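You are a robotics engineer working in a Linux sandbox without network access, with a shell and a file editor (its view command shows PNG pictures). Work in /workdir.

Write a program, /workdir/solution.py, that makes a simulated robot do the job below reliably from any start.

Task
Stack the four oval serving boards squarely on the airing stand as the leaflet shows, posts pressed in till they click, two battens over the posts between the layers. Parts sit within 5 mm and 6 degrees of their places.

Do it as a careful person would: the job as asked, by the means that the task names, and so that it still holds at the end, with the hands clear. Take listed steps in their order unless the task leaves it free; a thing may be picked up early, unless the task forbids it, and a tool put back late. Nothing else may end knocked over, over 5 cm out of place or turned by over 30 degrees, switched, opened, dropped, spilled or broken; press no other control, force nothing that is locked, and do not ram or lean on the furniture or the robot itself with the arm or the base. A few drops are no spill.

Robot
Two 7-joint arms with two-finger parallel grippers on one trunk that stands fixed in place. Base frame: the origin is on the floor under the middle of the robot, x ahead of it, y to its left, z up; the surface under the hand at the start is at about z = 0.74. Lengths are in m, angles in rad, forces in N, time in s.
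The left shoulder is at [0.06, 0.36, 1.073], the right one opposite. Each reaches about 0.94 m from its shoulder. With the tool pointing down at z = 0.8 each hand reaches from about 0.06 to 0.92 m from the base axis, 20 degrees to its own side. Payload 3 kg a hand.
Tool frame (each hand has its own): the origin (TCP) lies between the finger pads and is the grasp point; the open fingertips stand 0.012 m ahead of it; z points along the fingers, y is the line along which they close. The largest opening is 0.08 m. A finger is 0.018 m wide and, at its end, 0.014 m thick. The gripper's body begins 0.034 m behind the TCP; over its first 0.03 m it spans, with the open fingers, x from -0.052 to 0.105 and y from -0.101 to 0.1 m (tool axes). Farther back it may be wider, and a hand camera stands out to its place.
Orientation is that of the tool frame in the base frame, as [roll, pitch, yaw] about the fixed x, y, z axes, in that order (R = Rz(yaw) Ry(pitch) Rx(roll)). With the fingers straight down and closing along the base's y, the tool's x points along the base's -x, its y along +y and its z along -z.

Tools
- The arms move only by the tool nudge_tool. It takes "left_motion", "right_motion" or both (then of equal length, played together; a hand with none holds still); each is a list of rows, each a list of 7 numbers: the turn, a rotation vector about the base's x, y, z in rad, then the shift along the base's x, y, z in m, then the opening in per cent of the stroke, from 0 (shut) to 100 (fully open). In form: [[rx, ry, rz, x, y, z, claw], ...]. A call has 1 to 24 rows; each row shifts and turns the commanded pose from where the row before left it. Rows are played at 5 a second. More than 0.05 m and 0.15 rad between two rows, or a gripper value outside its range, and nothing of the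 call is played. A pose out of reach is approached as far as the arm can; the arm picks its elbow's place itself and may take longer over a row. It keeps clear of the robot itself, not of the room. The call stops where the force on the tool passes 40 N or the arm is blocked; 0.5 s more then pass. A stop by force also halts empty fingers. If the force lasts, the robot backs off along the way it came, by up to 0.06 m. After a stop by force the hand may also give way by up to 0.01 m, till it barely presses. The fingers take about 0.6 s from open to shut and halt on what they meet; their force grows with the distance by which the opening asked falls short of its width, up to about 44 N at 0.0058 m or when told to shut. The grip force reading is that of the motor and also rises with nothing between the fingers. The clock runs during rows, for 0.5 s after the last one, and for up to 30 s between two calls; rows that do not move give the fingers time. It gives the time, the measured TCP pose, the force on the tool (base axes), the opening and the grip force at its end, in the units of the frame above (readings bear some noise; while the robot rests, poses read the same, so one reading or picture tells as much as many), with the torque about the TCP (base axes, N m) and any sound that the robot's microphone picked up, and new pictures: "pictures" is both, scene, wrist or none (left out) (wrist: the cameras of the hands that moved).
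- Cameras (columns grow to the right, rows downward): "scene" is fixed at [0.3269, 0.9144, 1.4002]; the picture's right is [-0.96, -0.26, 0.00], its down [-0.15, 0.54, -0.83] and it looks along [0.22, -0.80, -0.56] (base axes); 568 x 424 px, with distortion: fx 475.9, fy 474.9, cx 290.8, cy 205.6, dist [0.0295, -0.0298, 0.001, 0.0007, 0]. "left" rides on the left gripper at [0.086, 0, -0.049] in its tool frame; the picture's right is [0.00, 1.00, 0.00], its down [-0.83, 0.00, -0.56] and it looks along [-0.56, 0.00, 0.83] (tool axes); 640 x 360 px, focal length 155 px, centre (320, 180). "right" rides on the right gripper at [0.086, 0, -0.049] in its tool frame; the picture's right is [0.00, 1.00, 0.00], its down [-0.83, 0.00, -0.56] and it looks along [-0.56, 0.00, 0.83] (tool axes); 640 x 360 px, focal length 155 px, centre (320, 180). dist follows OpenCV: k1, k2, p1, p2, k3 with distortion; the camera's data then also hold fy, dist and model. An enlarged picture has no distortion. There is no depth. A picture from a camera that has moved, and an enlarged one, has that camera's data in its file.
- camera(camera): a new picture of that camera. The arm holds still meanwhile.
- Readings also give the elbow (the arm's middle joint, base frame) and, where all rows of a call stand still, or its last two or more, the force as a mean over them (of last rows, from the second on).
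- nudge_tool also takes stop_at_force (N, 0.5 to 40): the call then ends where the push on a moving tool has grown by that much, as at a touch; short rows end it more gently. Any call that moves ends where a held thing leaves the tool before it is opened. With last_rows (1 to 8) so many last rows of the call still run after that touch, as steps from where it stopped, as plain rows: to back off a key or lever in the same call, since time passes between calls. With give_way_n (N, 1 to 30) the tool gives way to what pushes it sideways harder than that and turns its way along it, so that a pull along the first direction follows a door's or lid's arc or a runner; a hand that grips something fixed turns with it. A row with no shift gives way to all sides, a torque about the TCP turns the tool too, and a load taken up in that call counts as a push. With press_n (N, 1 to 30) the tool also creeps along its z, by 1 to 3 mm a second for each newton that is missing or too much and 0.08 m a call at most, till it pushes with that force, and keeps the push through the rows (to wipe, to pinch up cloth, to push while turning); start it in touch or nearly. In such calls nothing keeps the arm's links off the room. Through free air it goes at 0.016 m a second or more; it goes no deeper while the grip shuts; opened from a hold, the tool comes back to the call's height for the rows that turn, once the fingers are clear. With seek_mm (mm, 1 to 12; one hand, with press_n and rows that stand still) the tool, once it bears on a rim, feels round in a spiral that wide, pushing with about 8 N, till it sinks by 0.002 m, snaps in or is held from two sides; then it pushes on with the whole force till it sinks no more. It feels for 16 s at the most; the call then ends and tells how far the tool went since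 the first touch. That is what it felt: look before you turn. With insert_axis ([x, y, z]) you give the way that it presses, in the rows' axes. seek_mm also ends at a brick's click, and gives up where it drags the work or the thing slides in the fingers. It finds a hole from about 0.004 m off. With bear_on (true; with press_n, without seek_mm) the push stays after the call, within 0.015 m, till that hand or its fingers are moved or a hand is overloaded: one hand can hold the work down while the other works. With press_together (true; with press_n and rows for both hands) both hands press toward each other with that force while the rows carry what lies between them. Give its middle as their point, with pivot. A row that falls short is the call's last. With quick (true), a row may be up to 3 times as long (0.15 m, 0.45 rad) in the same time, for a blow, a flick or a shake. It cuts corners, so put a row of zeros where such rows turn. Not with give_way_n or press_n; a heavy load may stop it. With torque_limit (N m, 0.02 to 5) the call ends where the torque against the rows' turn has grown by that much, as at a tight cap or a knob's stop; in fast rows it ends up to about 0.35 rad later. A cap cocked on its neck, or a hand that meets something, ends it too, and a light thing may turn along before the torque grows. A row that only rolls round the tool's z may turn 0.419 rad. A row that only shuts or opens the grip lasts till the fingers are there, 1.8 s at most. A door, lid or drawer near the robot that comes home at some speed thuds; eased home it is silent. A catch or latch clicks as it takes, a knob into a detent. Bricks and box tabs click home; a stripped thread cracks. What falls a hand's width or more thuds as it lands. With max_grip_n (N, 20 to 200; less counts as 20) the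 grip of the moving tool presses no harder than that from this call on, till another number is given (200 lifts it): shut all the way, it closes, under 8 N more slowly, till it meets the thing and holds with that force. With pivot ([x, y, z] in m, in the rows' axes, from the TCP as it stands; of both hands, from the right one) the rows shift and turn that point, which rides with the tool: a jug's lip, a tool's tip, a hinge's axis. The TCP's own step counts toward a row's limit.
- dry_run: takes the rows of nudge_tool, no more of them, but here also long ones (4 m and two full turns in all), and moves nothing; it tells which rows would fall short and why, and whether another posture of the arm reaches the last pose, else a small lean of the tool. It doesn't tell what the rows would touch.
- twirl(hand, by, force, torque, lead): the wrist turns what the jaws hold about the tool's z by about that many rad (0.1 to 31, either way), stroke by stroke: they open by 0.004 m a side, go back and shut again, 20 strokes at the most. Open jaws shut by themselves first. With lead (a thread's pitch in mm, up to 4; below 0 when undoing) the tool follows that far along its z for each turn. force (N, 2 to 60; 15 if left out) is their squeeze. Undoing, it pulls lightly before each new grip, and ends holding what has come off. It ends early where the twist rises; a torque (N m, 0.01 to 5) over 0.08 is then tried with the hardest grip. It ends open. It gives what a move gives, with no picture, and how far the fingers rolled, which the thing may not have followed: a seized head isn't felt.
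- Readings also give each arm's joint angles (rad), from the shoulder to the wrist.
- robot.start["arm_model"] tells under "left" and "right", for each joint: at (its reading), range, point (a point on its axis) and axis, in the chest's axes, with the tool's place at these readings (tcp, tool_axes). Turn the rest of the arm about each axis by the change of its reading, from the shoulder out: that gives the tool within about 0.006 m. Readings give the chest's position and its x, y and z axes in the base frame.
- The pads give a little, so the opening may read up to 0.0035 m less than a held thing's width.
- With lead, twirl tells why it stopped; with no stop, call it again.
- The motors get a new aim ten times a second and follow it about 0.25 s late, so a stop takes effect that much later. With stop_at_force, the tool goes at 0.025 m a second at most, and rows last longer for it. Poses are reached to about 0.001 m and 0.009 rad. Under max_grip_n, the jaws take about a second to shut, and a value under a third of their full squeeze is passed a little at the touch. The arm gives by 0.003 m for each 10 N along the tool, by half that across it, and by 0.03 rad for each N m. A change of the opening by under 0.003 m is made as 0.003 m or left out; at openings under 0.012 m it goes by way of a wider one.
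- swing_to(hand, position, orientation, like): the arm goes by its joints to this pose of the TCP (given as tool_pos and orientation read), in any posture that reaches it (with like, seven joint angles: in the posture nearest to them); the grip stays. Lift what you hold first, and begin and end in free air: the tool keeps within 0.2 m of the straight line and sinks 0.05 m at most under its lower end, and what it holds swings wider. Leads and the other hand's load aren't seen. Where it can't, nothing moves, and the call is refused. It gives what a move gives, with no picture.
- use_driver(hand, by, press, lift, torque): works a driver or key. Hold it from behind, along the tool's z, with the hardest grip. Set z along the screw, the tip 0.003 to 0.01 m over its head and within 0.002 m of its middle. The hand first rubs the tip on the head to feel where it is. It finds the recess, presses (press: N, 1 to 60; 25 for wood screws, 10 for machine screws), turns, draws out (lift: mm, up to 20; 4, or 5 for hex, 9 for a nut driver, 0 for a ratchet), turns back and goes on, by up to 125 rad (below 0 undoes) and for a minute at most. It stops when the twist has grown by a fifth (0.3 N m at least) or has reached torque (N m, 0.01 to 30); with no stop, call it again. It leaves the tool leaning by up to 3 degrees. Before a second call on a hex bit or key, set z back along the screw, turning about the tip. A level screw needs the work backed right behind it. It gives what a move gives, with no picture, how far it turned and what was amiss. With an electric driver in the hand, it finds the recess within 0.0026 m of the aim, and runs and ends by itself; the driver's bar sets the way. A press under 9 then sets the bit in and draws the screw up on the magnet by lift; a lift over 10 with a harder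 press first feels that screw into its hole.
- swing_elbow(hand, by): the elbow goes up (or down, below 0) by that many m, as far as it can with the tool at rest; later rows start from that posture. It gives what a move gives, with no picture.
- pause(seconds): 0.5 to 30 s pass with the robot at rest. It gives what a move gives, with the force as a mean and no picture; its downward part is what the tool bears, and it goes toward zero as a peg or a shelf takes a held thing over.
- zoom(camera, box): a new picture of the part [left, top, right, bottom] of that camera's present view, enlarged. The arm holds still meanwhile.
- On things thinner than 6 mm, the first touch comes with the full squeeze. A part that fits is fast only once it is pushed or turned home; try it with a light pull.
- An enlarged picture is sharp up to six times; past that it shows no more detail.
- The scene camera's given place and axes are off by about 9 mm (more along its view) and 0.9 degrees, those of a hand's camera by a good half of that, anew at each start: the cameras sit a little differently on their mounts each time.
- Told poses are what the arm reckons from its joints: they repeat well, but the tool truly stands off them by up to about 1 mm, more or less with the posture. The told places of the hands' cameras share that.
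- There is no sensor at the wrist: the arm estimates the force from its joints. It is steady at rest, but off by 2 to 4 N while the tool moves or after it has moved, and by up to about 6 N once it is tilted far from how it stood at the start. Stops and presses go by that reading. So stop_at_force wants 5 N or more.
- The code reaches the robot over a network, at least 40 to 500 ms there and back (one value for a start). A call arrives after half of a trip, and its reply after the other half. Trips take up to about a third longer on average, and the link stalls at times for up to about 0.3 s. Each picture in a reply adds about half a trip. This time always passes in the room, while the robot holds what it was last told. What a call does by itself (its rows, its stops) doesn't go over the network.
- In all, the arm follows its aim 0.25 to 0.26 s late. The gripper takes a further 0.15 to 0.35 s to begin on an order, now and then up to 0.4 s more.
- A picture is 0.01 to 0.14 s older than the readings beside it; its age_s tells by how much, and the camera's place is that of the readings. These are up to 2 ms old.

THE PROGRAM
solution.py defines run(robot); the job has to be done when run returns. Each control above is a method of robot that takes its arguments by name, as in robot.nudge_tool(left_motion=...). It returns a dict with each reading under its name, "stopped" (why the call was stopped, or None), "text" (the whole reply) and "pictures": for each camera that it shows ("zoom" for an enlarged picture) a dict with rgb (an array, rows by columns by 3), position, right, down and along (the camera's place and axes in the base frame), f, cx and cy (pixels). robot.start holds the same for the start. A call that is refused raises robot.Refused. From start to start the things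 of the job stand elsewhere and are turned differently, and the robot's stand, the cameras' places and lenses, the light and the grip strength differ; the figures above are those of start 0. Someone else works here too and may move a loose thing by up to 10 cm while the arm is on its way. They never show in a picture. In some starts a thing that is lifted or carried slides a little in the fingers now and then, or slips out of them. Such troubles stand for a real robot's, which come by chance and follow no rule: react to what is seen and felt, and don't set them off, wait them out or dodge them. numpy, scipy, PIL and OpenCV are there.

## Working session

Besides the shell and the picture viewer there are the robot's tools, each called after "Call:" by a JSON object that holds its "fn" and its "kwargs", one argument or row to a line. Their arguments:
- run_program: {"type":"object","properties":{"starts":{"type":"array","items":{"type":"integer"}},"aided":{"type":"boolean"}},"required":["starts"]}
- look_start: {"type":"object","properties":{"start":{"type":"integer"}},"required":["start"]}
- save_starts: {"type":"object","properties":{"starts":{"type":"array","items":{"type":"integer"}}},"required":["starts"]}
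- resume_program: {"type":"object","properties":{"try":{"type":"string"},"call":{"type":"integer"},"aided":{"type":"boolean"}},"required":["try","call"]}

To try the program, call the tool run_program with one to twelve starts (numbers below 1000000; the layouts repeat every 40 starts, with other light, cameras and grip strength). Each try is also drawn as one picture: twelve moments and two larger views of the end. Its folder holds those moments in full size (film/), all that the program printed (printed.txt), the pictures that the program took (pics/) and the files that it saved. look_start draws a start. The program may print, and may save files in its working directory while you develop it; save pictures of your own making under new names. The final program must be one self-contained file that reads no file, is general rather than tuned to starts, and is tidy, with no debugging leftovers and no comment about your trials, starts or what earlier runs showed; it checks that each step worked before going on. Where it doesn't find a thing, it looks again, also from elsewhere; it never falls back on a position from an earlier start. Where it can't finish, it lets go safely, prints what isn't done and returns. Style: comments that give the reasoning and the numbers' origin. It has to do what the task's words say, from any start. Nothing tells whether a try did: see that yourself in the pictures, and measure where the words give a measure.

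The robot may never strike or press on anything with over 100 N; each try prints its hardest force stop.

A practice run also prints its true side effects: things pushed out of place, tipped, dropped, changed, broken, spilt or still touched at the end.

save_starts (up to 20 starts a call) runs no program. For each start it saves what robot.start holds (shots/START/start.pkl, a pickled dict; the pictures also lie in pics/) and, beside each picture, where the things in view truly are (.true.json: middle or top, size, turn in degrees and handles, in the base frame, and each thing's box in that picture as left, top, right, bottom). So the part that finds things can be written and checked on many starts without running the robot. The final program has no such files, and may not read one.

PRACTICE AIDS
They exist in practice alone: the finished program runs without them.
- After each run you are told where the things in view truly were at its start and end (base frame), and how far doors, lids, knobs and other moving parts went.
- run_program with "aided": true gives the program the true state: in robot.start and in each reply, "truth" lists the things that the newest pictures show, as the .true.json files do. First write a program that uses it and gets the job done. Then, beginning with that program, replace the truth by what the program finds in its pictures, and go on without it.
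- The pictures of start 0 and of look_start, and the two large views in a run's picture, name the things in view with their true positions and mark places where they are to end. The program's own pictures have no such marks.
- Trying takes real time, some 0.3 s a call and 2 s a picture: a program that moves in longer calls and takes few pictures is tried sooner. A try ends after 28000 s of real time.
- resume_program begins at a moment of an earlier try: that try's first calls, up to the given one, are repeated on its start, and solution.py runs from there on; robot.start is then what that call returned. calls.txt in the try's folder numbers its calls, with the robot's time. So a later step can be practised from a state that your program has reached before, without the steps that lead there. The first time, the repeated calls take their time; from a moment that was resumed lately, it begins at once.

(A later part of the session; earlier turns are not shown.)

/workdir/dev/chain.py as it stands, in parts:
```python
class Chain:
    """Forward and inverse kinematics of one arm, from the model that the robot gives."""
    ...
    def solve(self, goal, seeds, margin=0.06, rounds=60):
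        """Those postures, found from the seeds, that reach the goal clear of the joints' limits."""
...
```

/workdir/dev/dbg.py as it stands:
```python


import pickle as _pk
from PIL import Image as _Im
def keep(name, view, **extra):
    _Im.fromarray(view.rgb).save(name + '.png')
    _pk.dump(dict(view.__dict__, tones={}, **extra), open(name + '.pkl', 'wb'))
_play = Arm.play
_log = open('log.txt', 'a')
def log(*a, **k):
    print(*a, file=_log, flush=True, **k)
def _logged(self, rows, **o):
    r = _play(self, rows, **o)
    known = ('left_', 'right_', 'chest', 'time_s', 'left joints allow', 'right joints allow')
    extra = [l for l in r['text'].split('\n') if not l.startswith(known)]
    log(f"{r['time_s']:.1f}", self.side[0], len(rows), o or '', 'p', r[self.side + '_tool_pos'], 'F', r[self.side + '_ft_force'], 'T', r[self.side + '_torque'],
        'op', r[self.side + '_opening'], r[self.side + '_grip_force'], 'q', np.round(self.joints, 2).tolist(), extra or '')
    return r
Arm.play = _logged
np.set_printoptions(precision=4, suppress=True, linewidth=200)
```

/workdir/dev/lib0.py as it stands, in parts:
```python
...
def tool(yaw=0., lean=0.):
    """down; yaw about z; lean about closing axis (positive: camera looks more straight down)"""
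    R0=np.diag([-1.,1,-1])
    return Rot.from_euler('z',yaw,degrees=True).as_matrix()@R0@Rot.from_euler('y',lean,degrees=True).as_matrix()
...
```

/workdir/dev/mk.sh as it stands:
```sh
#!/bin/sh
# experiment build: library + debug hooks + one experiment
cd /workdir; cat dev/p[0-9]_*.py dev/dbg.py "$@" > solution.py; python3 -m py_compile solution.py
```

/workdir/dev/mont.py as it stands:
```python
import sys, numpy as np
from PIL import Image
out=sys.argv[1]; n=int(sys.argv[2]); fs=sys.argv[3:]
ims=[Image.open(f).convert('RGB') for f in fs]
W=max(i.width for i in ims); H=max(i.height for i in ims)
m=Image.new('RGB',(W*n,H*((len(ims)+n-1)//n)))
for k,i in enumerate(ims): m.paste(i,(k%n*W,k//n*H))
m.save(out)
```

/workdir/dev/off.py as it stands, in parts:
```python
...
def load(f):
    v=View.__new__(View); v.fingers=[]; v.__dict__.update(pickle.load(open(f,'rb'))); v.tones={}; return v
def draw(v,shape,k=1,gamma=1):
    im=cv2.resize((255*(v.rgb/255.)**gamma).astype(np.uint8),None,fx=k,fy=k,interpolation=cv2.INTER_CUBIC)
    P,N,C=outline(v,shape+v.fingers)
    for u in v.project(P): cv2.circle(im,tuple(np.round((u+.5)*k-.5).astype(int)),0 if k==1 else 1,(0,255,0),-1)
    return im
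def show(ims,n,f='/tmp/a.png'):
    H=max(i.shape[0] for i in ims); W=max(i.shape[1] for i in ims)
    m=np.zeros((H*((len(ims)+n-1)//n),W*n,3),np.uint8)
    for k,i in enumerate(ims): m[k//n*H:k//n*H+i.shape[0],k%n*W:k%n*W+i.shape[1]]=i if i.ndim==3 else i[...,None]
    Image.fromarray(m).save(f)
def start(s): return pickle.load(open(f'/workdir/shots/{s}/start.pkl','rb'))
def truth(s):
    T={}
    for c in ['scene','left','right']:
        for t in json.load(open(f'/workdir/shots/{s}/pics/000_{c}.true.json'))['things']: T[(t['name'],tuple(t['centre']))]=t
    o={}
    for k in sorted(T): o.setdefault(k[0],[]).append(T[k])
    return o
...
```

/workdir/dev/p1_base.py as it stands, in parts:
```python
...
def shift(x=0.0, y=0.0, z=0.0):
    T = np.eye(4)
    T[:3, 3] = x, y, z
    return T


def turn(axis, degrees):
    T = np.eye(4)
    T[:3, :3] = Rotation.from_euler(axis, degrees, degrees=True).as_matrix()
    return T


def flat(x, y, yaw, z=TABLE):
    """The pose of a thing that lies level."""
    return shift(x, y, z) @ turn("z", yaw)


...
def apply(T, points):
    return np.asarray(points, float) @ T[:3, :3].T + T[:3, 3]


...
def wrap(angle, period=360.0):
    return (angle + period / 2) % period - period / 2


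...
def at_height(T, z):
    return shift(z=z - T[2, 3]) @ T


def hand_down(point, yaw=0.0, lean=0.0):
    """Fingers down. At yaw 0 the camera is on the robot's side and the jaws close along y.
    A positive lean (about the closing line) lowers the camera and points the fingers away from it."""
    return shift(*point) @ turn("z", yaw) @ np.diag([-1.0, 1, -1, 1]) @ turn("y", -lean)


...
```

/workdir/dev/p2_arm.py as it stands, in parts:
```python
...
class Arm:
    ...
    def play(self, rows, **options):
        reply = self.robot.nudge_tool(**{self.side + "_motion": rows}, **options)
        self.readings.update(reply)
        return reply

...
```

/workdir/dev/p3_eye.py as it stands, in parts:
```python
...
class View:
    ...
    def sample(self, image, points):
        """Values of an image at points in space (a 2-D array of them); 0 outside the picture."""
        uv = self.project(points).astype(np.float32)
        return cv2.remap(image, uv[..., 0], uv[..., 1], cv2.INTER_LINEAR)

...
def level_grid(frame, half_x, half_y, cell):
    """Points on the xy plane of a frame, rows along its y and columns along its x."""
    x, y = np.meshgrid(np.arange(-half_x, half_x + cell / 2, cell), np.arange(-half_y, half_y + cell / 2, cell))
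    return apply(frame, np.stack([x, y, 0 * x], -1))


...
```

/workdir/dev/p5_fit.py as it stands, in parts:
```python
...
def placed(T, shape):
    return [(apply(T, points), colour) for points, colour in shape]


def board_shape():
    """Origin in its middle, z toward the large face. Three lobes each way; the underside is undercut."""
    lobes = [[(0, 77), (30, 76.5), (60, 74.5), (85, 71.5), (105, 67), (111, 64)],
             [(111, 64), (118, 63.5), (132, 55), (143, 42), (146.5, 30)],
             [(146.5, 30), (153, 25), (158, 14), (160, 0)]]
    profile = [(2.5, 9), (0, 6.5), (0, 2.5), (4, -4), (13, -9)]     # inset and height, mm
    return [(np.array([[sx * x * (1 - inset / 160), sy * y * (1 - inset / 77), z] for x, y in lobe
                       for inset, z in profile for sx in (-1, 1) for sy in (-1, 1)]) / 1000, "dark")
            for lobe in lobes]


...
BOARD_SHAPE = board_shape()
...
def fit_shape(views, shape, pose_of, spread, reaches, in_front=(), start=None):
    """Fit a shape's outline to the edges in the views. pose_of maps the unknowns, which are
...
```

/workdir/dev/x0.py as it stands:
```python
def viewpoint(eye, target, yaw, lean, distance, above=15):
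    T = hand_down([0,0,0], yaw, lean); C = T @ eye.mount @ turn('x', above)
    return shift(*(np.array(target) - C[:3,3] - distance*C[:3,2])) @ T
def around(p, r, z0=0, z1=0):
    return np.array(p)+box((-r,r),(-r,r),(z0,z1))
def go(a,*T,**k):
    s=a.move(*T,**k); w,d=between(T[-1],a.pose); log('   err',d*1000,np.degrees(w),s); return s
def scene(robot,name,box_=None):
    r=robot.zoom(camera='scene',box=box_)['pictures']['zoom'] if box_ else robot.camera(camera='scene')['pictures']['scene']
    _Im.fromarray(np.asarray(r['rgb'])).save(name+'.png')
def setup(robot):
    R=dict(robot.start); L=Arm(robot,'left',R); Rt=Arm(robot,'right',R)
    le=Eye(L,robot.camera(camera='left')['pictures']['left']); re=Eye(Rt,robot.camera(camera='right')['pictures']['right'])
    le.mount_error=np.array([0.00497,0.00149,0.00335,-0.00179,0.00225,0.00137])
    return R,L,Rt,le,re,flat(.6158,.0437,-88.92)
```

View /tmp/a.png

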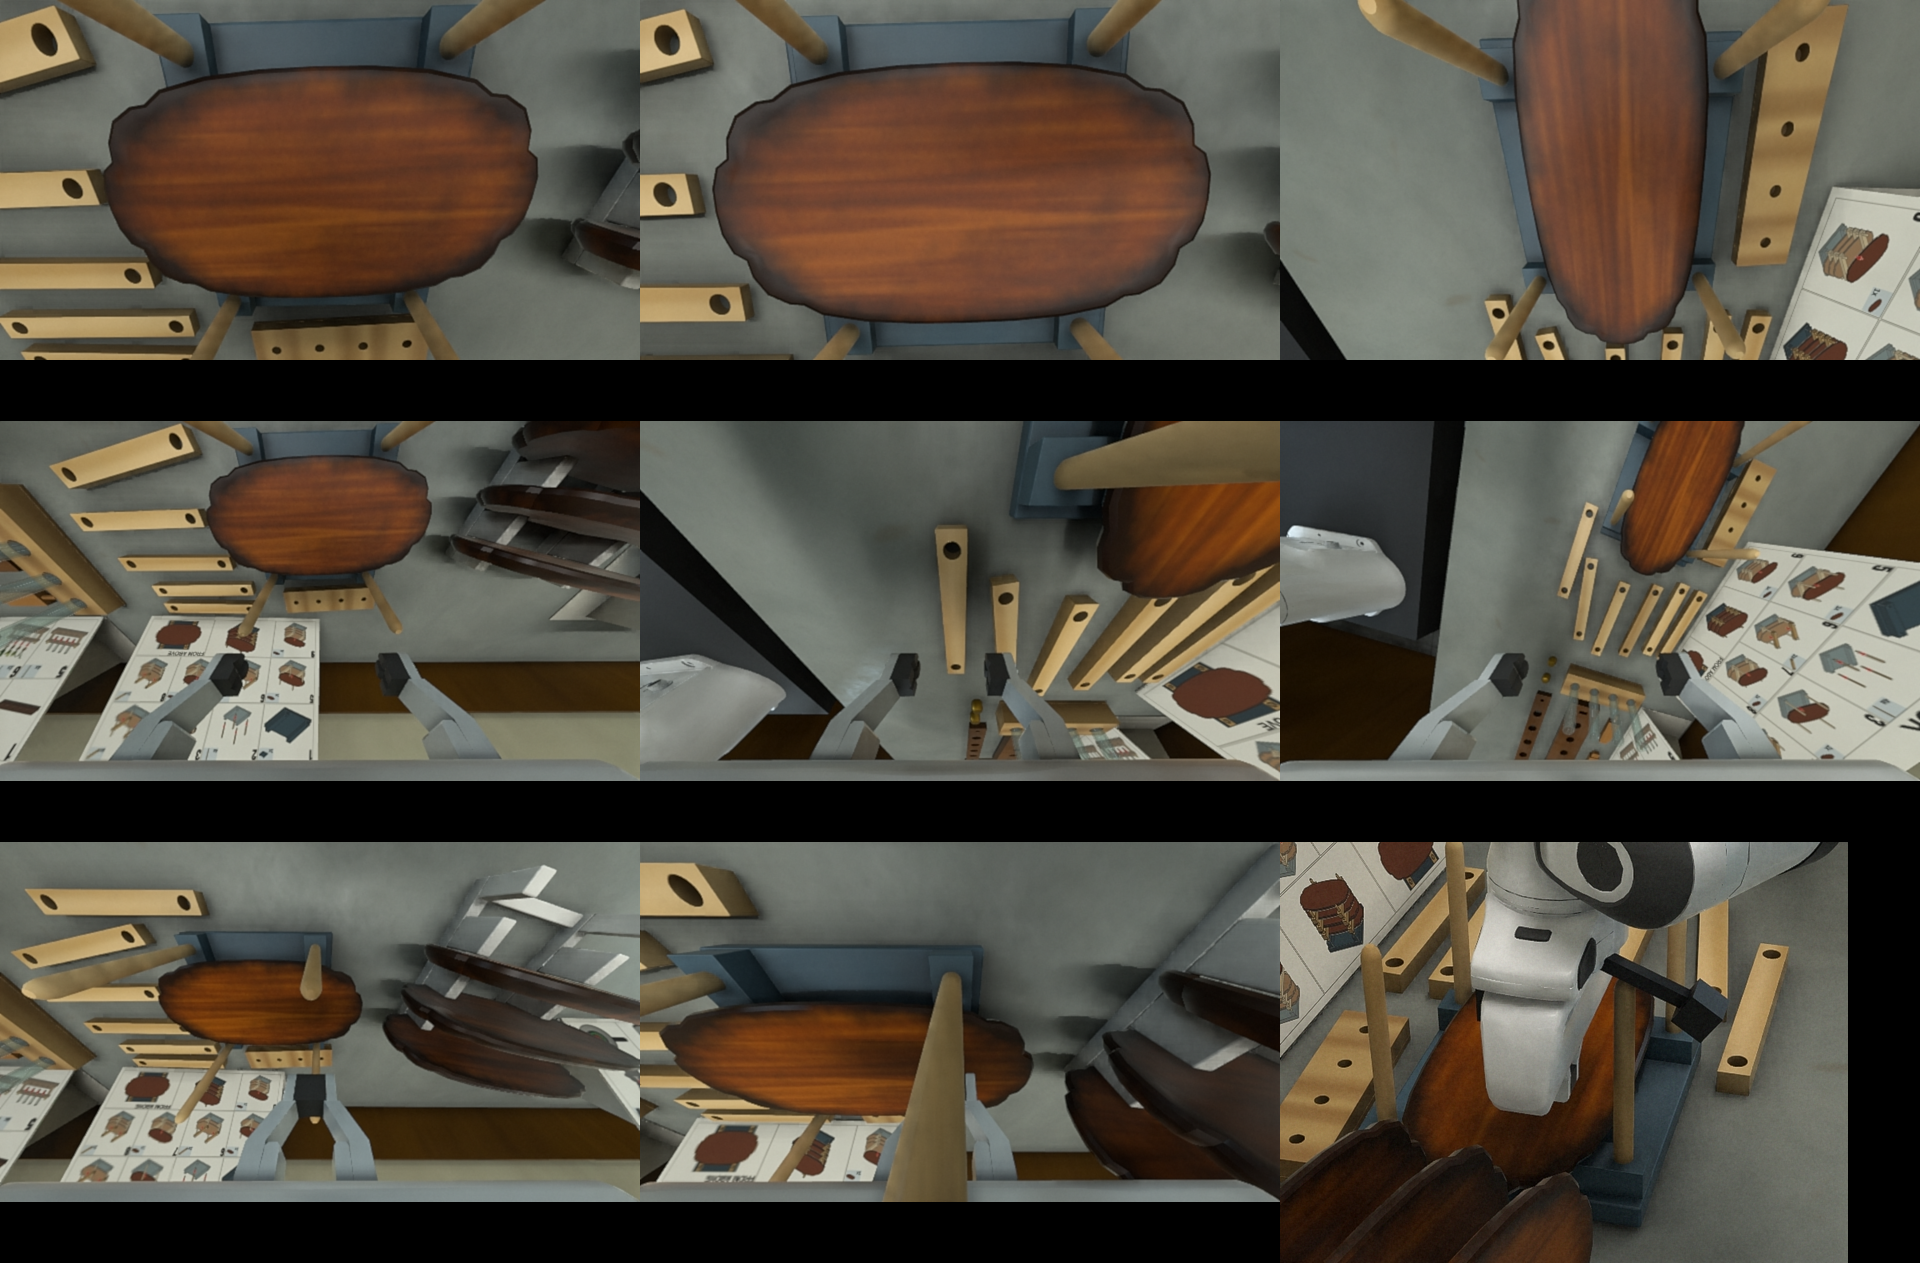

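```bash
cd /workdir
cat > /tmp/t.py <<'EOF'
exec(open('/workdir/dev/off.py').read())
st=flat(.6158,.0437,-88.92)
ims=[]
for n in ['top0','top1']:
    v=load(f'/workdir/runs/012_start0/{n}.pkl')
    q,sh=fit_shape([v],BOARD_SHAPE,lambda q:st@flat(q[0],q[1],np.degrees(q[2]),.051),[.005,.005,.05],[.008,.004,.002,.001])
    print(q,sh)
    B=st@flat(q[0],q[1],np.degrees(q[2]),.051)
    g=level_grid(B@shift(z=.005),.17,.09,.0002)
    im=v.sample(v.rgb,g)
    for P,_ in BOARD_SHAPE:
        for p in P[np.abs(P[:,2]-.0065)<1e-4]: cv2.circle(im,(int((p[0]+.17)/.0002),int((p[1]+.09)/.0002)),3,(0,255,0),-1)
    ims.append(im)
show(ims[1:],1)
EOF
python3 /tmp/t.py
```

```text
[-0.0003  0.0004  0.0038] 0.611353711790393
[-0.0007  0.0008  0.0043] 0.6076923076923076
```

View /tmp/a.png

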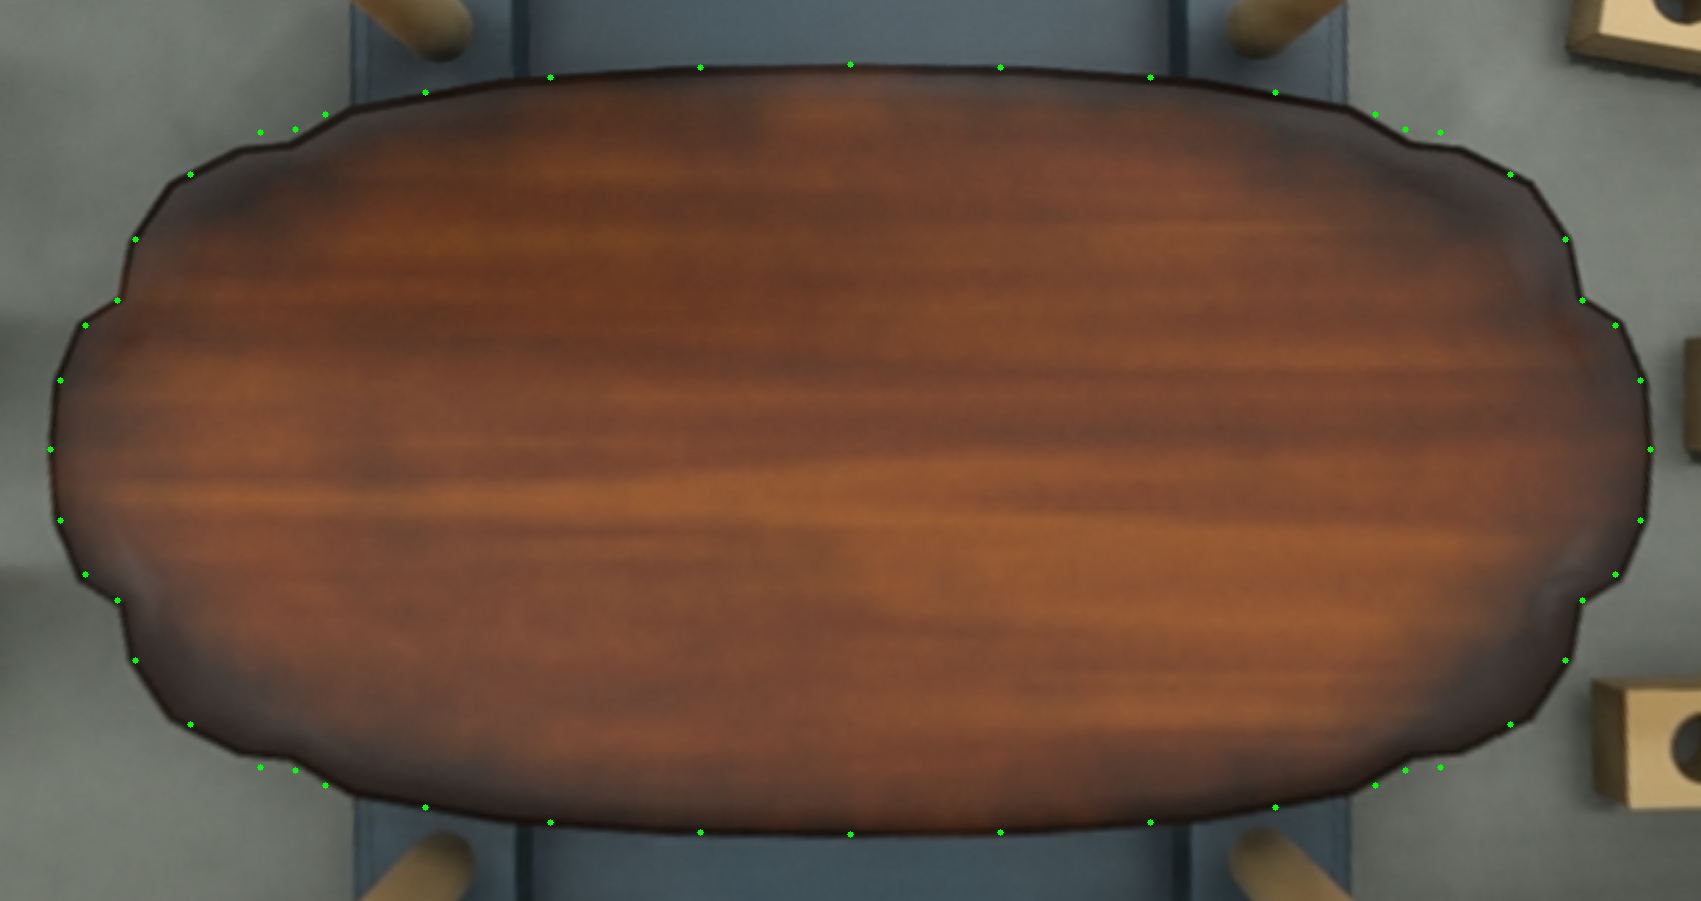

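```bash
cd /workdir && python3 - <<'EOF'
p='dev/p5_fit.py'; s=open(p).read()
i=s.index('    lobes = [['); j=s.index('    profile = [')
s=s[:i]+'''    lobes = [[(0, 77), (35, 76.4), (70, 74), (100, 68.8), (112, 61.4)],
             [(112, 61.4), (122, 60.2), (136.4, 53.4), (143.6, 42.4), (146.4, 30)],
             [(146.4, 30), (154, 25.6), (159, 14), (160, 0)]]
'''+s[j:]
open(p,'w').write(s)
EOF
cat > /tmp/t.py <<'EOF'
exec(open('/workdir/dev/off.py').read())
import collections
names=collections.Counter()
for s in range(40):
    T=truth(s)
    for k in T: names[k]+=1
    st=T['airing stand'][0]
    bt=T.get('spacer batten',[])
    print(s,'stand',st['centre'][:2],st['yaw'],'bat',' '.join(f"({b['centre'][0]:.2f},{b['centre'][1]:.2f},{wrap(b['yaw'],180):.0f})" for b in bt), 'rack',[(b['centre'][:2],b['yaw']) for b in T['oval serving board']][::3])
print(names)
EOF
python3 /tmp/t.py
```

```text
0 stand [0.617, 0.043] -89.0 bat (0.47,-0.18,1) (0.54,-0.23,11) (0.61,-0.25,2) (0.69,-0.23,0) (0.75,-0.20,0) (0.80,-0.20,-1) rack [([0.496, 0.423], -101.0), ([0.667, 0.388], -101.0)]
1 stand [0.618, 0.028] -13.0 bat (0.48,-0.25,22) (0.59,-0.24,14) (0.67,-0.24,5) (0.74,-0.22,0) (0.79,-0.29,1) (0.84,-0.29,3) rack [([0.571, 0.354], -72.0), ([0.737, 0.407], -72.0)]
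2 stand [0.589, 0.163] -106.0 bat (0.45,-0.15,-26) (0.56,-0.13,3) (0.62,-0.11,2) (0.68,-0.14,3) (0.73,-0.15,0) (0.78,-0.16,-1) rack [([0.661, 0.466], -70.0), ([0.825, 0.527], -70.0)]
3 stand [0.599, 0.087] -85.0 bat (0.39,-0.15,23) (0.56,-0.16,2) (0.62,-0.19,-4) (0.68,-0.22,0) (0.73,-0.24,-4) (0.79,-0.20,-2) rack [([0.682, 0.503], -87.0), ([0.856, 0.511], -87.0)]
4 stand [0.546, 0.121] -111.0 bat (0.49,-0.17,-2) (0.58,-0.16,-2) (0.64,-0.16,3) (0.69,-0.16,-1) (0.74,-0.17,-3) (0.79,-0.12,1) rack [([0.626, 0.443], -66.0), ([0.784, 0.515], -66.0)]
5 stand [0.582, 0.153] -80.0 bat (0.43,-0.17,10) (0.55,-0.21,1) (0.61,-0.15,-5) (0.68,-0.11,-3) (0.75,-0.17,2) (0.80,-0.17,0) rack [([0.664, 0.46], -93.0), ([0.837, 0.452], -93.0)]
6 stand [0.611, 0.168] -85.0 bat (0.44,-0.12,-15) (0.52,-0.12,7) (0.61,-0.14,13) (0.68,-0.16,0) (0.75,-0.20,3) (0.80,-0.16,-1) rack [([0.499, 0.507], -103.0), ([0.669, 0.466], -103.0)]
7 stand [0.62, 0.054] -95.0 bat (0.41,-0.20,20) (0.52,-0.26,12) (0.61,-0.25,-1) (0.67,-0.21,0) (0.73,-0.28,7) (0.80,-0.23,-5) rack [([0.49, 0.452], -96.0), ([0.663, 0.434], -96.0)]
8 stand [0.661, 0.169] -82.0 bat (0.54,-0.10,-15) (0.60,-0.12,0) (0.65,-0.13,0) (0.73,-0.08,-5) (0.80,-0.12,0) (0.85,-0.11,-1) rack [([0.695, 0.511], -104.0), ([0.864, 0.47], -104.0)]
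9 stand [0.607, 0.133] -93.0 bat (0.46,-0.10,-5) (0.53,-0.17,-10) (0.62,-0.20,-1) (0.69,-0.10,2) (0.75,-0.18,0) (0.79,-0.12,2) rack [([0.465, 0.459], -86.0), ([0.638, 0.47], -86.0)]
10 stand [0.58, 0.065] -115.0 bat (0.44,-0.22,26) (0.57,-0.21,-3) (0.63,-0.21,5) (0.69,-0.26,1) (0.75,-0.25,1) (0.80,-0.22,0) rack [([0.689, 0.431], -110.0), ([0.852, 0.37], -110.0)]
11 stand [0.641, 0.127] -94.0 bat (0.53,-0.11,-4) (0.60,-0.18,0) (0.68,-0.15,8) (0.73,-0.17,0) (0.79,-0.14,4) (0.84,-0.16,0) rack [([0.56, 0.47], -104.0), ([0.729, 0.428], -104.0)]
12 stand [0.593, 0.101] -111.0 bat (0.39,-0.15,-15) (0.53,-0.20,6) (0.62,-0.19,-7) (0.69,-0.17,0) (0.74,-0.17,0) (0.78,-0.16,0) rack [([0.644, 0.496], -91.0), ([0.818, 0.493], -91.0)]
13 stand [0.654, 0.051] -88.0 bat (0.54,-0.28,-23) (0.63,-0.20,1) (0.69,-0.29,0) (0.73,-0.27,0) (0.78,-0.23,-3) (0.84,-0.26,6) rack [([0.57, 0.396], -92.0), ([0.744, 0.39], -92.0)]
14 stand [0.604, 0.2] -89.0 bat (0.40,-0.02,-5) (0.56,-0.11,8) (0.62,-0.07,-2) (0.69,-0.08,-1) (0.74,-0.07,0) (0.80,-0.07,0) rack [([0.486, 0.62], -117.0), ([0.642, 0.543], -117.0)]
15 stand [0.585, 0.097] -65.0 bat (0.51,-0.27,-6) (0.56,-0.20,-1) (0.63,-0.21,-4) (0.69,-0.25,4) (0.74,-0.21,1) (0.79,-0.15,1) rack [([0.507, 0.453], -95.0), ([0.68, 0.437], -95.0)]
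16 stand [0.604, 0.107] -85.0 bat (0.48,-0.14,-15) (0.56,-0.14,1) (0.62,-0.14,5) (0.68,-0.15,-2) (0.75,-0.16,0) (0.80,-0.17,0) rack [([0.651, 0.424], -83.0), ([0.824, 0.444], -83.0)]
17 stand [0.571, 0.104] -89.0 bat (0.43,-0.19,11) (0.54,-0.14,14) (0.63,-0.21,1) (0.69,-0.19,0) (0.74,-0.15,4) (0.80,-0.17,-2) rack [([0.445, 0.55], -117.0), ([0.601, 0.473], -117.0)]
18 stand [0.64, 0.093] -67.0 bat (0.45,-0.12,-4) (0.55,-0.20,27) (0.66,-0.18,1) (0.71,-0.17,-1) (0.79,-0.20,8) (0.85,-0.24,-1) rack [([0.579, 0.46], -95.0), ([0.752, 0.444], -95.0)]
19 stand [0.613, 0.131] -96.0 bat (0.47,-0.12,-12) (0.56,-0.15,1) (0.62,-0.14,-3) (0.68,-0.11,7) (0.74,-0.18,3) (0.80,-0.20,1) rack [([0.698, 0.438], -93.0), ([0.871, 0.429], -93.0)]
20 stand [0.591, 0.19] -98.0 bat (0.42,-0.04,-5) (0.55,-0.13,-1) (0.63,-0.08,-2) (0.68,-0.12,-2) (0.73,-0.06,2) (0.78,-0.11,3) rack [([0.682, 0.509], -87.0), ([0.855, 0.517], -87.0)]
21 stand [0.567, 0.11] -87.0 bat (0.50,-0.18,1) (0.56,-0.20,1) (0.61,-0.17,0) (0.68,-0.21,5) (0.75,-0.14,2) (0.80,-0.17,0) rack [([0.49, 0.53], -109.0), ([0.655, 0.475], -109.0)]
22 stand [0.564, 0.123] -88.0 bat (0.41,-0.14,-27) (0.52,-0.18,-4) (0.58,-0.14,3) (0.65,-0.20,-3) (0.71,-0.18,-4) (0.80,-0.17,-3) rack [([0.502, 0.526], -99.0), ([0.674, 0.498], -99.0)]
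23 stand [0.561, 0.126] -90.0 bat (0.43,-0.12,-18) (0.54,-0.11,-6) (0.62,-0.16,5) (0.69,-0.15,-3) (0.75,-0.17,1) (0.80,-0.18,0) rack [([0.468, 0.467], -107.0), ([0.635, 0.417], -107.0)]
24 stand [0.592, 0.147] 72.0 bat (0.50,-0.18,-5) (0.56,-0.15,1) (0.62,-0.20,-9) (0.69,-0.15,-1) (0.74,-0.22,-4) (0.80,-0.14,0) rack [([0.439, 0.447], -63.0), ([0.594, 0.527], -63.0)]
25 stand [0.572, 0.124] -107.0 bat (0.48,-0.15,17) (0.56,-0.17,-1) (0.60,-0.19,0) (0.69,-0.19,2) (0.74,-0.15,-4) (0.81,-0.20,0) rack [([0.513, 0.436], -68.0), ([0.674, 0.501], -68.0)]
26 stand [0.583, 0.123] -95.0 bat (0.46,-0.19,-2) (0.53,-0.17,14) (0.64,-0.21,-1) (0.68,-0.17,0) (0.73,-0.18,2) (0.78,-0.17,-3) rack [([0.507, 0.422], -62.0), ([0.66, 0.504], -62.0)]
27 stand [0.636, 0.153] -88.0 bat (0.49,-0.12,3) (0.58,-0.11,-6) (0.66,-0.17,1) (0.72,-0.19,-8) (0.78,-0.14,4) (0.84,-0.15,3) rack [([0.606, 0.512], -111.0), ([0.769, 0.451], -111.0)]
28 stand [0.631, 0.148] -162.0 bat (0.43,-0.09,-11) (0.59,-0.14,-7) (0.68,-0.11,1) (0.73,-0.12,0) (0.80,-0.17,-2) (0.84,-0.10,2) rack [([0.564, 0.587], -108.0), ([0.729, 0.531], -108.0)]
29 stand [0.613, 0.135] -88.0 bat (0.49,-0.14,-3) (0.55,-0.21,-4) (0.62,-0.14,3) (0.68,-0.18,5) (0.74,-0.11,-3) (0.80,-0.17,0) rack [([0.557, 0.458], -100.0), ([0.728, 0.428], -100.0)]
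30 stand [0.587, 0.055] -93.0 bat (0.42,-0.23,-35) (0.57,-0.18,3) (0.63,-0.22,4) (0.68,-0.23,0) (0.74,-0.23,-6) (0.80,-0.22,0) rack [([0.487, 0.464], -104.0), ([0.656, 0.423], -104.0)]
31 stand [0.609, 0.175] -85.0 bat (0.39,-0.07,-32) (0.53,-0.09,23) (0.62,-0.10,-1) (0.67,-0.12,3) (0.73,-0.10,4) (0.80,-0.16,-1) rack [([0.522, 0.471], -75.0), ([0.69, 0.515], -75.0)]
32 stand [0.63, 0.229] -86.0 bat (0.49,-0.04,-12) (0.60,-0.13,14) (0.67,-0.05,0) (0.73,-0.07,-4) (0.79,-0.10,2) (0.84,-0.09,-3) rack [([0.675, 0.558], -99.0), ([0.847, 0.531], -99.0)]
33 stand [0.659, 0.2] -100.0 bat (0.52,-0.10,2) (0.58,-0.07,-1) (0.64,-0.07,-6) (0.73,-0.06,-8) (0.79,-0.07,-1) (0.85,-0.07,0) rack [([0.592, 0.552], -79.0), ([0.762, 0.586], -79.0)]
34 stand [0.585, 0.129] -104.0 bat (0.46,-0.14,5) (0.53,-0.23,-3) (0.60,-0.13,-7) (0.67,-0.17,-3) (0.74,-0.13,-1) (0.79,-0.19,4) rack [([0.487, 0.457], -87.0), ([0.661, 0.467], -87.0)]
35 stand [0.625, 0.23] -82.0 bat (0.45,-0.06,-26) (0.60,-0.04,-7) (0.68,-0.08,-6) (0.74,-0.06,-3) (0.80,-0.05,-2) (0.85,-0.07,0) rack [([0.572, 0.58], -80.0), ([0.743, 0.611], -80.0)]
36 stand [0.577, 0.071] -102.0 bat (0.45,-0.25,11) (0.52,-0.18,5) (0.63,-0.19,-2) (0.69,-0.27,-5) (0.74,-0.23,1) (0.79,-0.21,-3) rack [([0.501, 0.397], -67.0), ([0.661, 0.466], -67.0)]
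37 stand [0.602, 0.165] -85.0 bat (0.42,-0.16,-21) (0.52,-0.15,-11) (0.60,-0.12,-2) (0.66,-0.15,-4) (0.73,-0.11,-5) (0.80,-0.19,1) rack [([0.611, 0.499], -87.0), ([0.785, 0.508], -87.0)]
38 stand [0.562, 0.039] -94.0 bat (0.48,-0.23,11) (0.55,-0.26,-4) (0.63,-0.24,-1) (0.69,-0.25,-5) (0.75,-0.27,0) (0.80,-0.27,0) rack [([0.659, 0.388], -104.0), ([0.828, 0.347], -104.0)]
39 stand [0.58, 0.268] -90.0 bat (0.45,-0.07,35) (0.57,-0.06,6) (0.63,-0.07,1) (0.69,-0.04,0) (0.74,-0.05,0) (0.79,-0.07,-3) rack [([0.66, 0.606], -107.0), ([0.826, 0.556], -107.0)]
Counter({'airing stand': 40, 'corner post': 40, 'oval serving board': 40, 'spacer batten': 40, 'glass tube': 35, 'board holder': 2, 'tea leaf basket': 2, 'post holder': 1})
```

```bash
cd /workdir && cat > /tmp/t.py <<'EOF'
exec(open('/workdir/dev/off.py').read())
def chain(S,side):
    chest=shift(*S['chest position']); chest[:3,:3]=np.array(S['chest axes']).T
    return Chain(S['arm_model'][side],chest)
rng=np.random.default_rng(0)
def ok(ch,T,seed=[.2,.6,0,1.2,0,1,0]):
    seeds=np.array(seed)+rng.normal(0,[.3,.2,.3,.3,.3,.3,1.2],(12,7))
    return len(ch.solve(T,seeds,margin=.03,rounds=80))>0
for s in range(40):
    T=truth(s); S=start(s); ch=chain(S,'left')
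    b=T['oval serving board'][-1]; B=flat(*b['centre'][:2],b['yaw'],.832)@turn('x',90)
    out=[]
    for z in (.887,.96):
      for sx in (1,-1):
        for roll in (0,2,4,6,8,12):
            p=apply(B,[.03*sx,.055,0]); p[2]=z
            G=hand_down(p,b['yaw']+(180 if sx>0 else 0))@turn('x',roll*sx)
            if ok(ch,G): break
        out.append(roll)
    if max(out)>0 or s==0: print(s,S['chest position'],np.round(S['chest axes'][0],3),b['centre'],out, G[:3,2])
print(np.array([start(s)['chest position'] for s in range(40)]).std(0))
EOF
python3 /tmp/t.py; python3 dev/mont.py /tmp/a.png 2 shots/1/pics/000_scene.png shots/28/pics/000_scene.png shots/19/pics/000_scene.png shots/38/pics/000_scene.png
```

```text
0 [0.0001, 0.0, 1.0729] [1. 0. 0.] [0.667, 0.388, 0.832] [0, 0, 0, 0] [ 0.  0. -1.]
3 [-0.0001, -0.0, 1.0731] [1. 0. 0.] [0.856, 0.511, 0.832] [0, 4, 2, 4] [ 0.0697  0.0037 -0.9976]
8 [0.0, 0.0001, 1.0731] [1. 0. 0.] [0.864, 0.47, 0.832] [0, 6, 0, 8] [ 0.135  -0.0337 -0.9903]
10 [0.0, 0.0001, 1.0731] [1. 0. 0.] [0.852, 0.37, 0.832] [0, 0, 0, 2] [ 0.0328 -0.0119 -0.9994]
19 [0.0001, 0.0001, 1.073] [1. 0. 0.] [0.871, 0.429, 0.832] [2, 4, 4, 6] [ 0.1044 -0.0055 -0.9945]
20 [-0.0001, 0.0001, 1.0731] [1. 0. 0.] [0.855, 0.517, 0.832] [0, 4, 2, 4] [ 0.0697  0.0037 -0.9976]
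32 [-0.0001, 0.0002, 1.0728] [1. 0. 0.] [0.847, 0.531, 0.832] [0, 4, 0, 6] [ 0.1032 -0.0164 -0.9945]
39 [-0.0, -0.0, 1.073] [1. 0. 0.] [0.826, 0.556, 0.832] [0, 0, 0, 2] [ 0.0334 -0.0102 -0.9994]
[0.0001 0.0001 0.0001]
```

View /tmp/a.png

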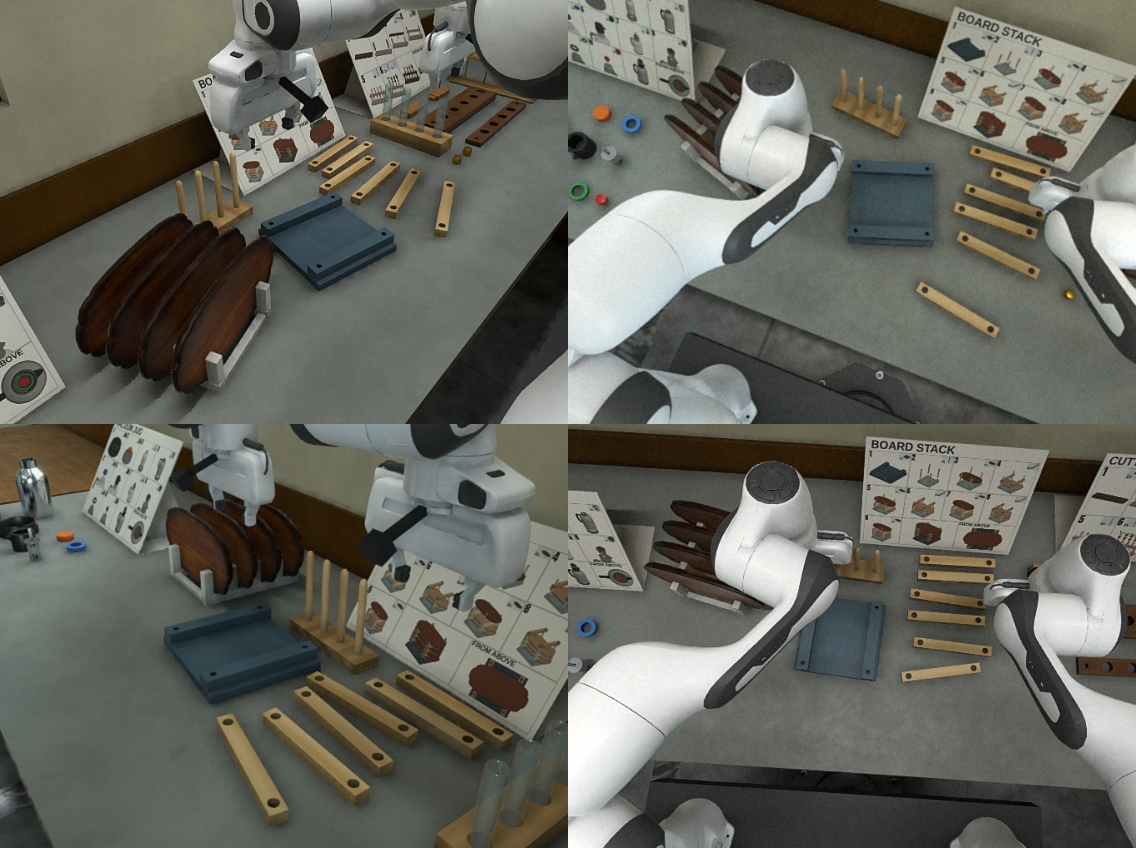

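```bash
cd /workdir
cat > /tmp/t.py <<'EOF'
exec(open('/workdir/dev/off.py').read())
B=flat(.496,.423,-101,.832)@turn('x',90)
ims=[]
def rowof(T): return [x for k in (3,2,1) for x in placed(T@shift(z=-.058*k),BOARD_SHAPE)]
for f in ['011_start0/pre','011_start0/held','010_start0/rack1','010_start0/rack0']:
    v=load(f'/workdir/runs/{f}.pkl')
    ims.append(draw(v,rowof(B)+placed(B,BOARD_SHAPE),k=1,gamma=.55))
v=load('/workdir/runs/011_start0/l2.pkl'); r=load('/workdir/runs/011_start0/r2.pkl')
ims.append(draw(v,placed(r.tool@r.held,BOARD_SHAPE),gamma=.55)); ims.append(draw(r,placed(r.tool@r.held,BOARD_SHAPE),gamma=.55))
show([cv2.resize(i,None,fx=1.4,fy=1.4) for i in ims],2)
EOF
python3 /tmp/t.py
```

```text
(no output)
```

View /tmp/a.png

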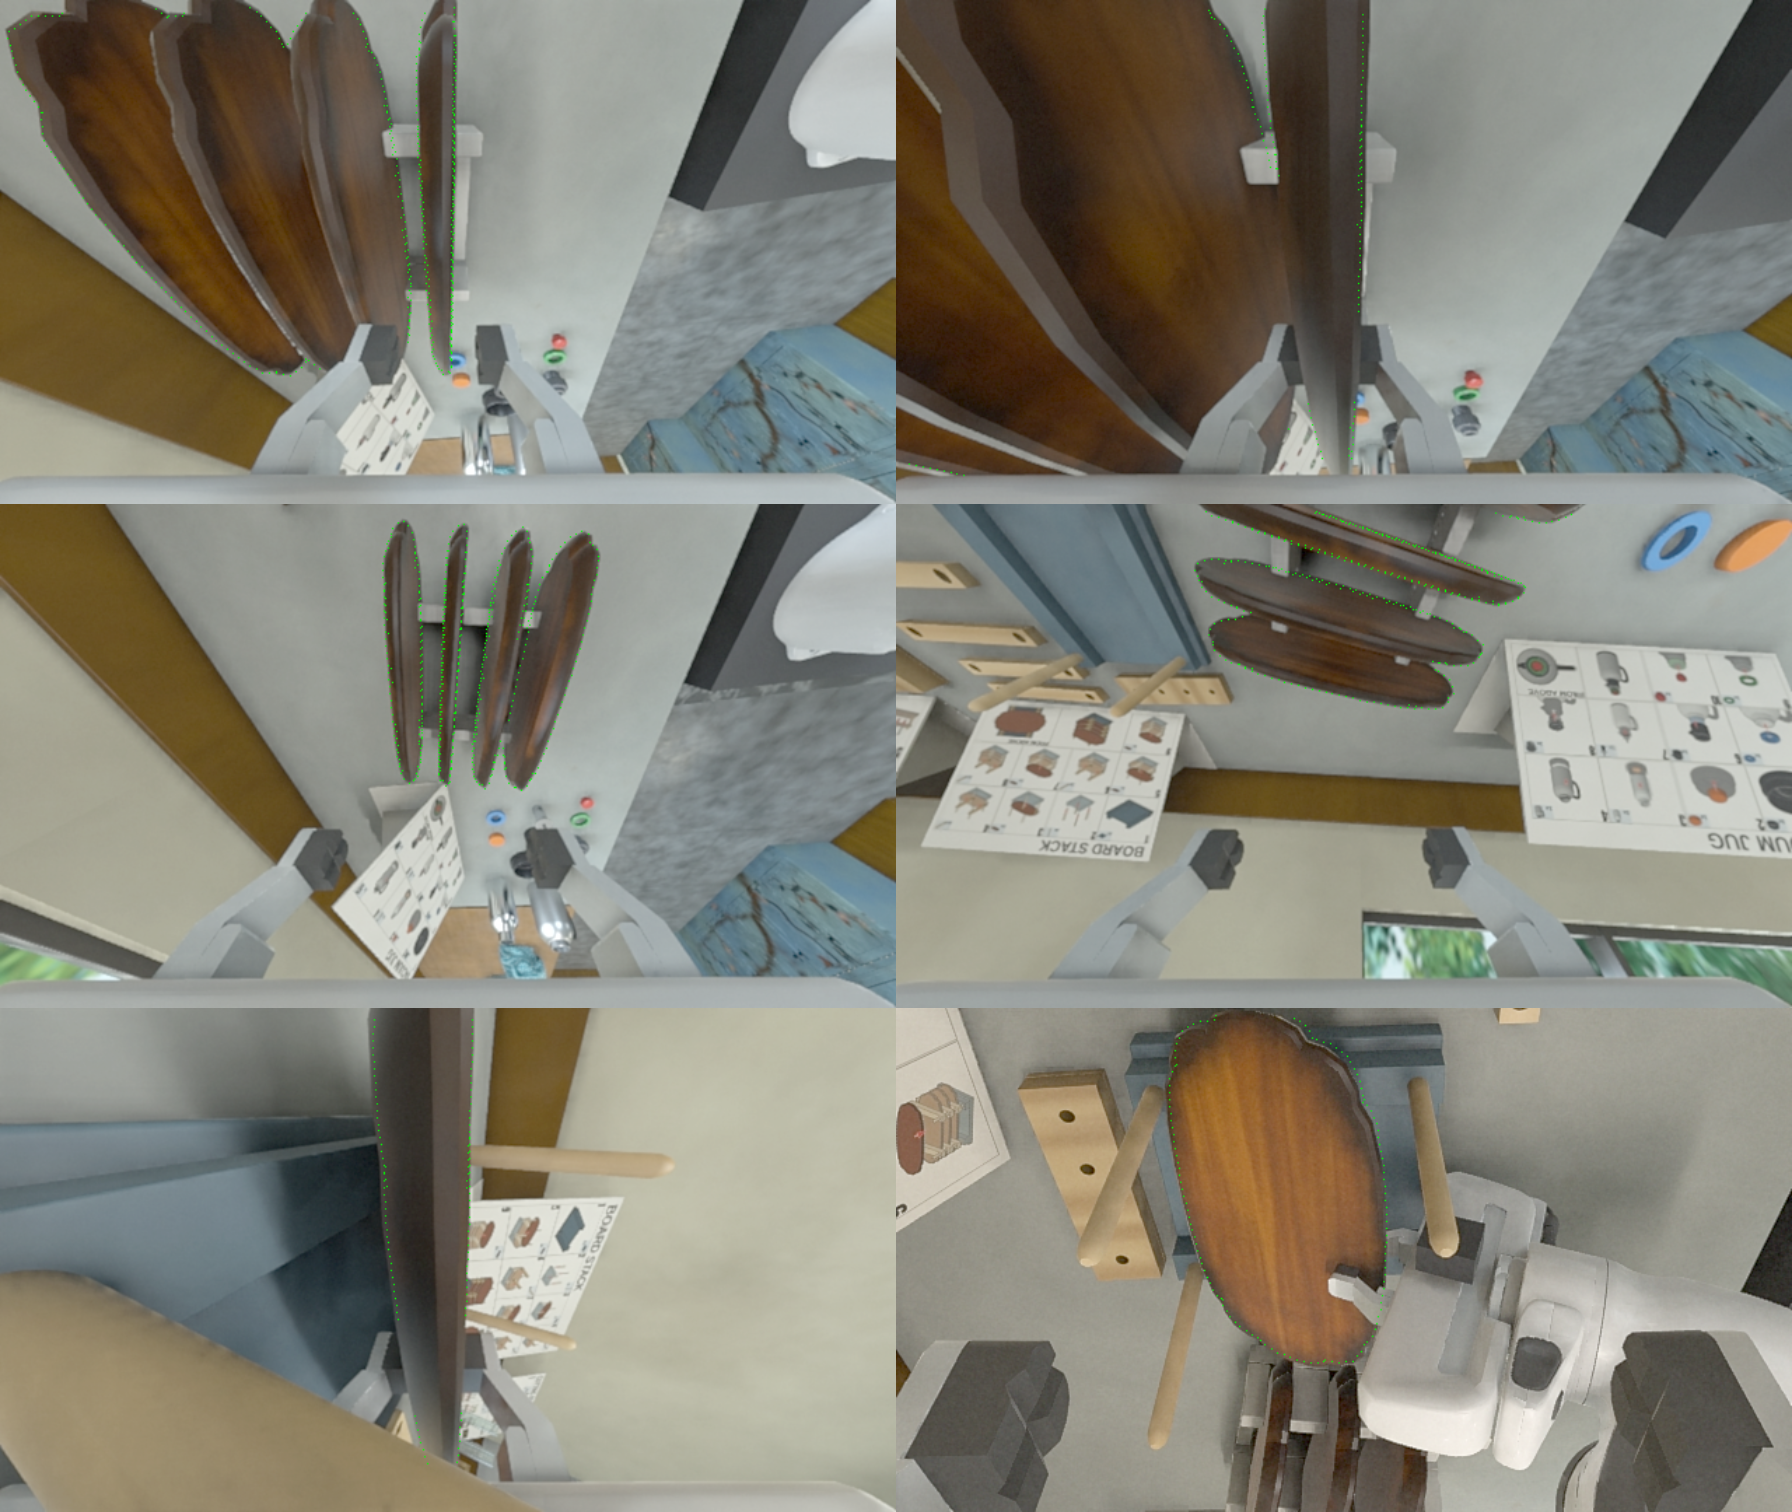

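```bash
cd /workdir && cat > dev/e7.py <<'EOF'
def run(robot):
    R,L,Rt,le,re,stand=setup(robot)
    go(Rt,hand_down([.4,-.45,1.1],0,0))
    go(L,hand_down([.55,.1,1.1],0,0))
    def where():
        r=robot.camera(camera='scene')
        log([(t['name'][:6],t['centre'],t['yaw']) for t in r['truth'] if t['name']=='airing stand' or 'serving' in t['name'] and t['centre'][1]<.2])
    for k,(n,d) in enumerate([(8,(0,.008,0)),(15,(0,.008,0)),(15,(.006,0,0)),(22,(-.006,-.008,0)),(15,(0,0,4))]):
        G=hand_down([.617,.043,.8+.012],-89)
        go(L,at_height(G,.98),shift(z=.008)@G,gaps=[.08,.08])
        L.play([[0]*6+[100]]*2+[[0,0,np.radians(d[2])/5,d[0]/5,d[1]/5,0,100]]*5+[[0]*6+[100]]*2,press_n=n)
        L.aim=L.pose; go(L,shift(z=.03)@L.aim); L.play([[0]*6+[100]]); 
        go(L,at_height(L.aim,.98)); where()
EOF
sh dev/mk.sh dev/x0.py dev/e7.py
```

```text
(no output)
```

Call:
{"fn": "resume_program", "kwargs": {
  "try": "011_start0",
  "call": 133,
  "aided": true
}}

```text
start 0: the program ran to its end; ended at 215 s after 34 calls; force stops 0; side effects: none; picture: runs/013_start0/film.png
truly, at the start (base frame, m): airing stand middle [0.617, 0.043, 0.761], turned -89.0 degrees; oval serving board middle [0.496, 0.423, 0.832], turned -101.0 degrees; spacer batten middle [0.468, -0.18, 0.75], turned -179.0 degrees; spacer batten middle [0.538, -0.227, 0.75], turned -169.0 degrees; oval serving board middle [0.553, 0.411, 0.832], turned -101.0 degrees; spacer batten middle [0.613, -0.253, 0.75], turned -178.0 degrees; spacer batten middle [0.688, -0.23, 0.75], turned 180.0 degrees; oval serving board middle [0.61, 0.4, 0.832], turned -101.0 degrees; spacer batten middle [0.747, -0.203, 0.75], turned -180.0 degrees; spacer batten middle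 [0.796, -0.204, 0.75], turned 179.0 degrees; oval serving board middle [0.667, 0.388, 0.832], turned -101.0 degrees; corner post middle [0.77, 0.142, 0.826], turned 93.0 degrees; corner post middle [0.773, 0.092, 0.826], turned 93.0 degrees; corner post middle [0.775, 0.042, 0.826], turned 93.0 degrees; corner post middle [0.778, -0.008, 0.826], turned 93.0 degrees; glass tube middle [0.595, -0.455, 0.818], turned 90.0 degrees
truly, at the end (base frame, m): airing stand middle [0.617, 0.043, 0.761], turned -89.0 degrees; oval serving board middle [0.618, 0.044, 0.791], turned 91.0 degrees; spacer batten middle [0.468, -0.18, 0.75], turned -179.0 degrees; spacer batten middle [0.538, -0.227, 0.75], turned -169.0 degrees; oval serving board middle [0.553, 0.411, 0.832], turned -101.0 degrees; spacer batten middle [0.613, -0.253, 0.75], turned -178.0 degrees; spacer batten middle [0.688, -0.23, 0.75], turned 180.0 degrees; oval serving board middle [0.61, 0.4, 0.832], turned -101.0 degrees; spacer batten middle [0.747, -0.203, 0.75], turned -180.0 degrees; spacer batten middle [0.796, -0.204, 0.75], turned 179.0 degrees; oval serving board middle [0.667, 0.388, 0.832], turned -101.0 degrees; corner post middle [0.702, 0.13, 0.847], turned 74.0 degrees; corner post middle [0.705, -0.04, 0.847], turned 62.0 degrees; corner post middle [0.529, 0.127, 0.847], turned 68.0 degrees; corner post middle [0.532, -0.043, 0.847], turned 53.0 degrees; post holder middle [0.774, 0.067, 0.751], turned -87.0 degrees
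```

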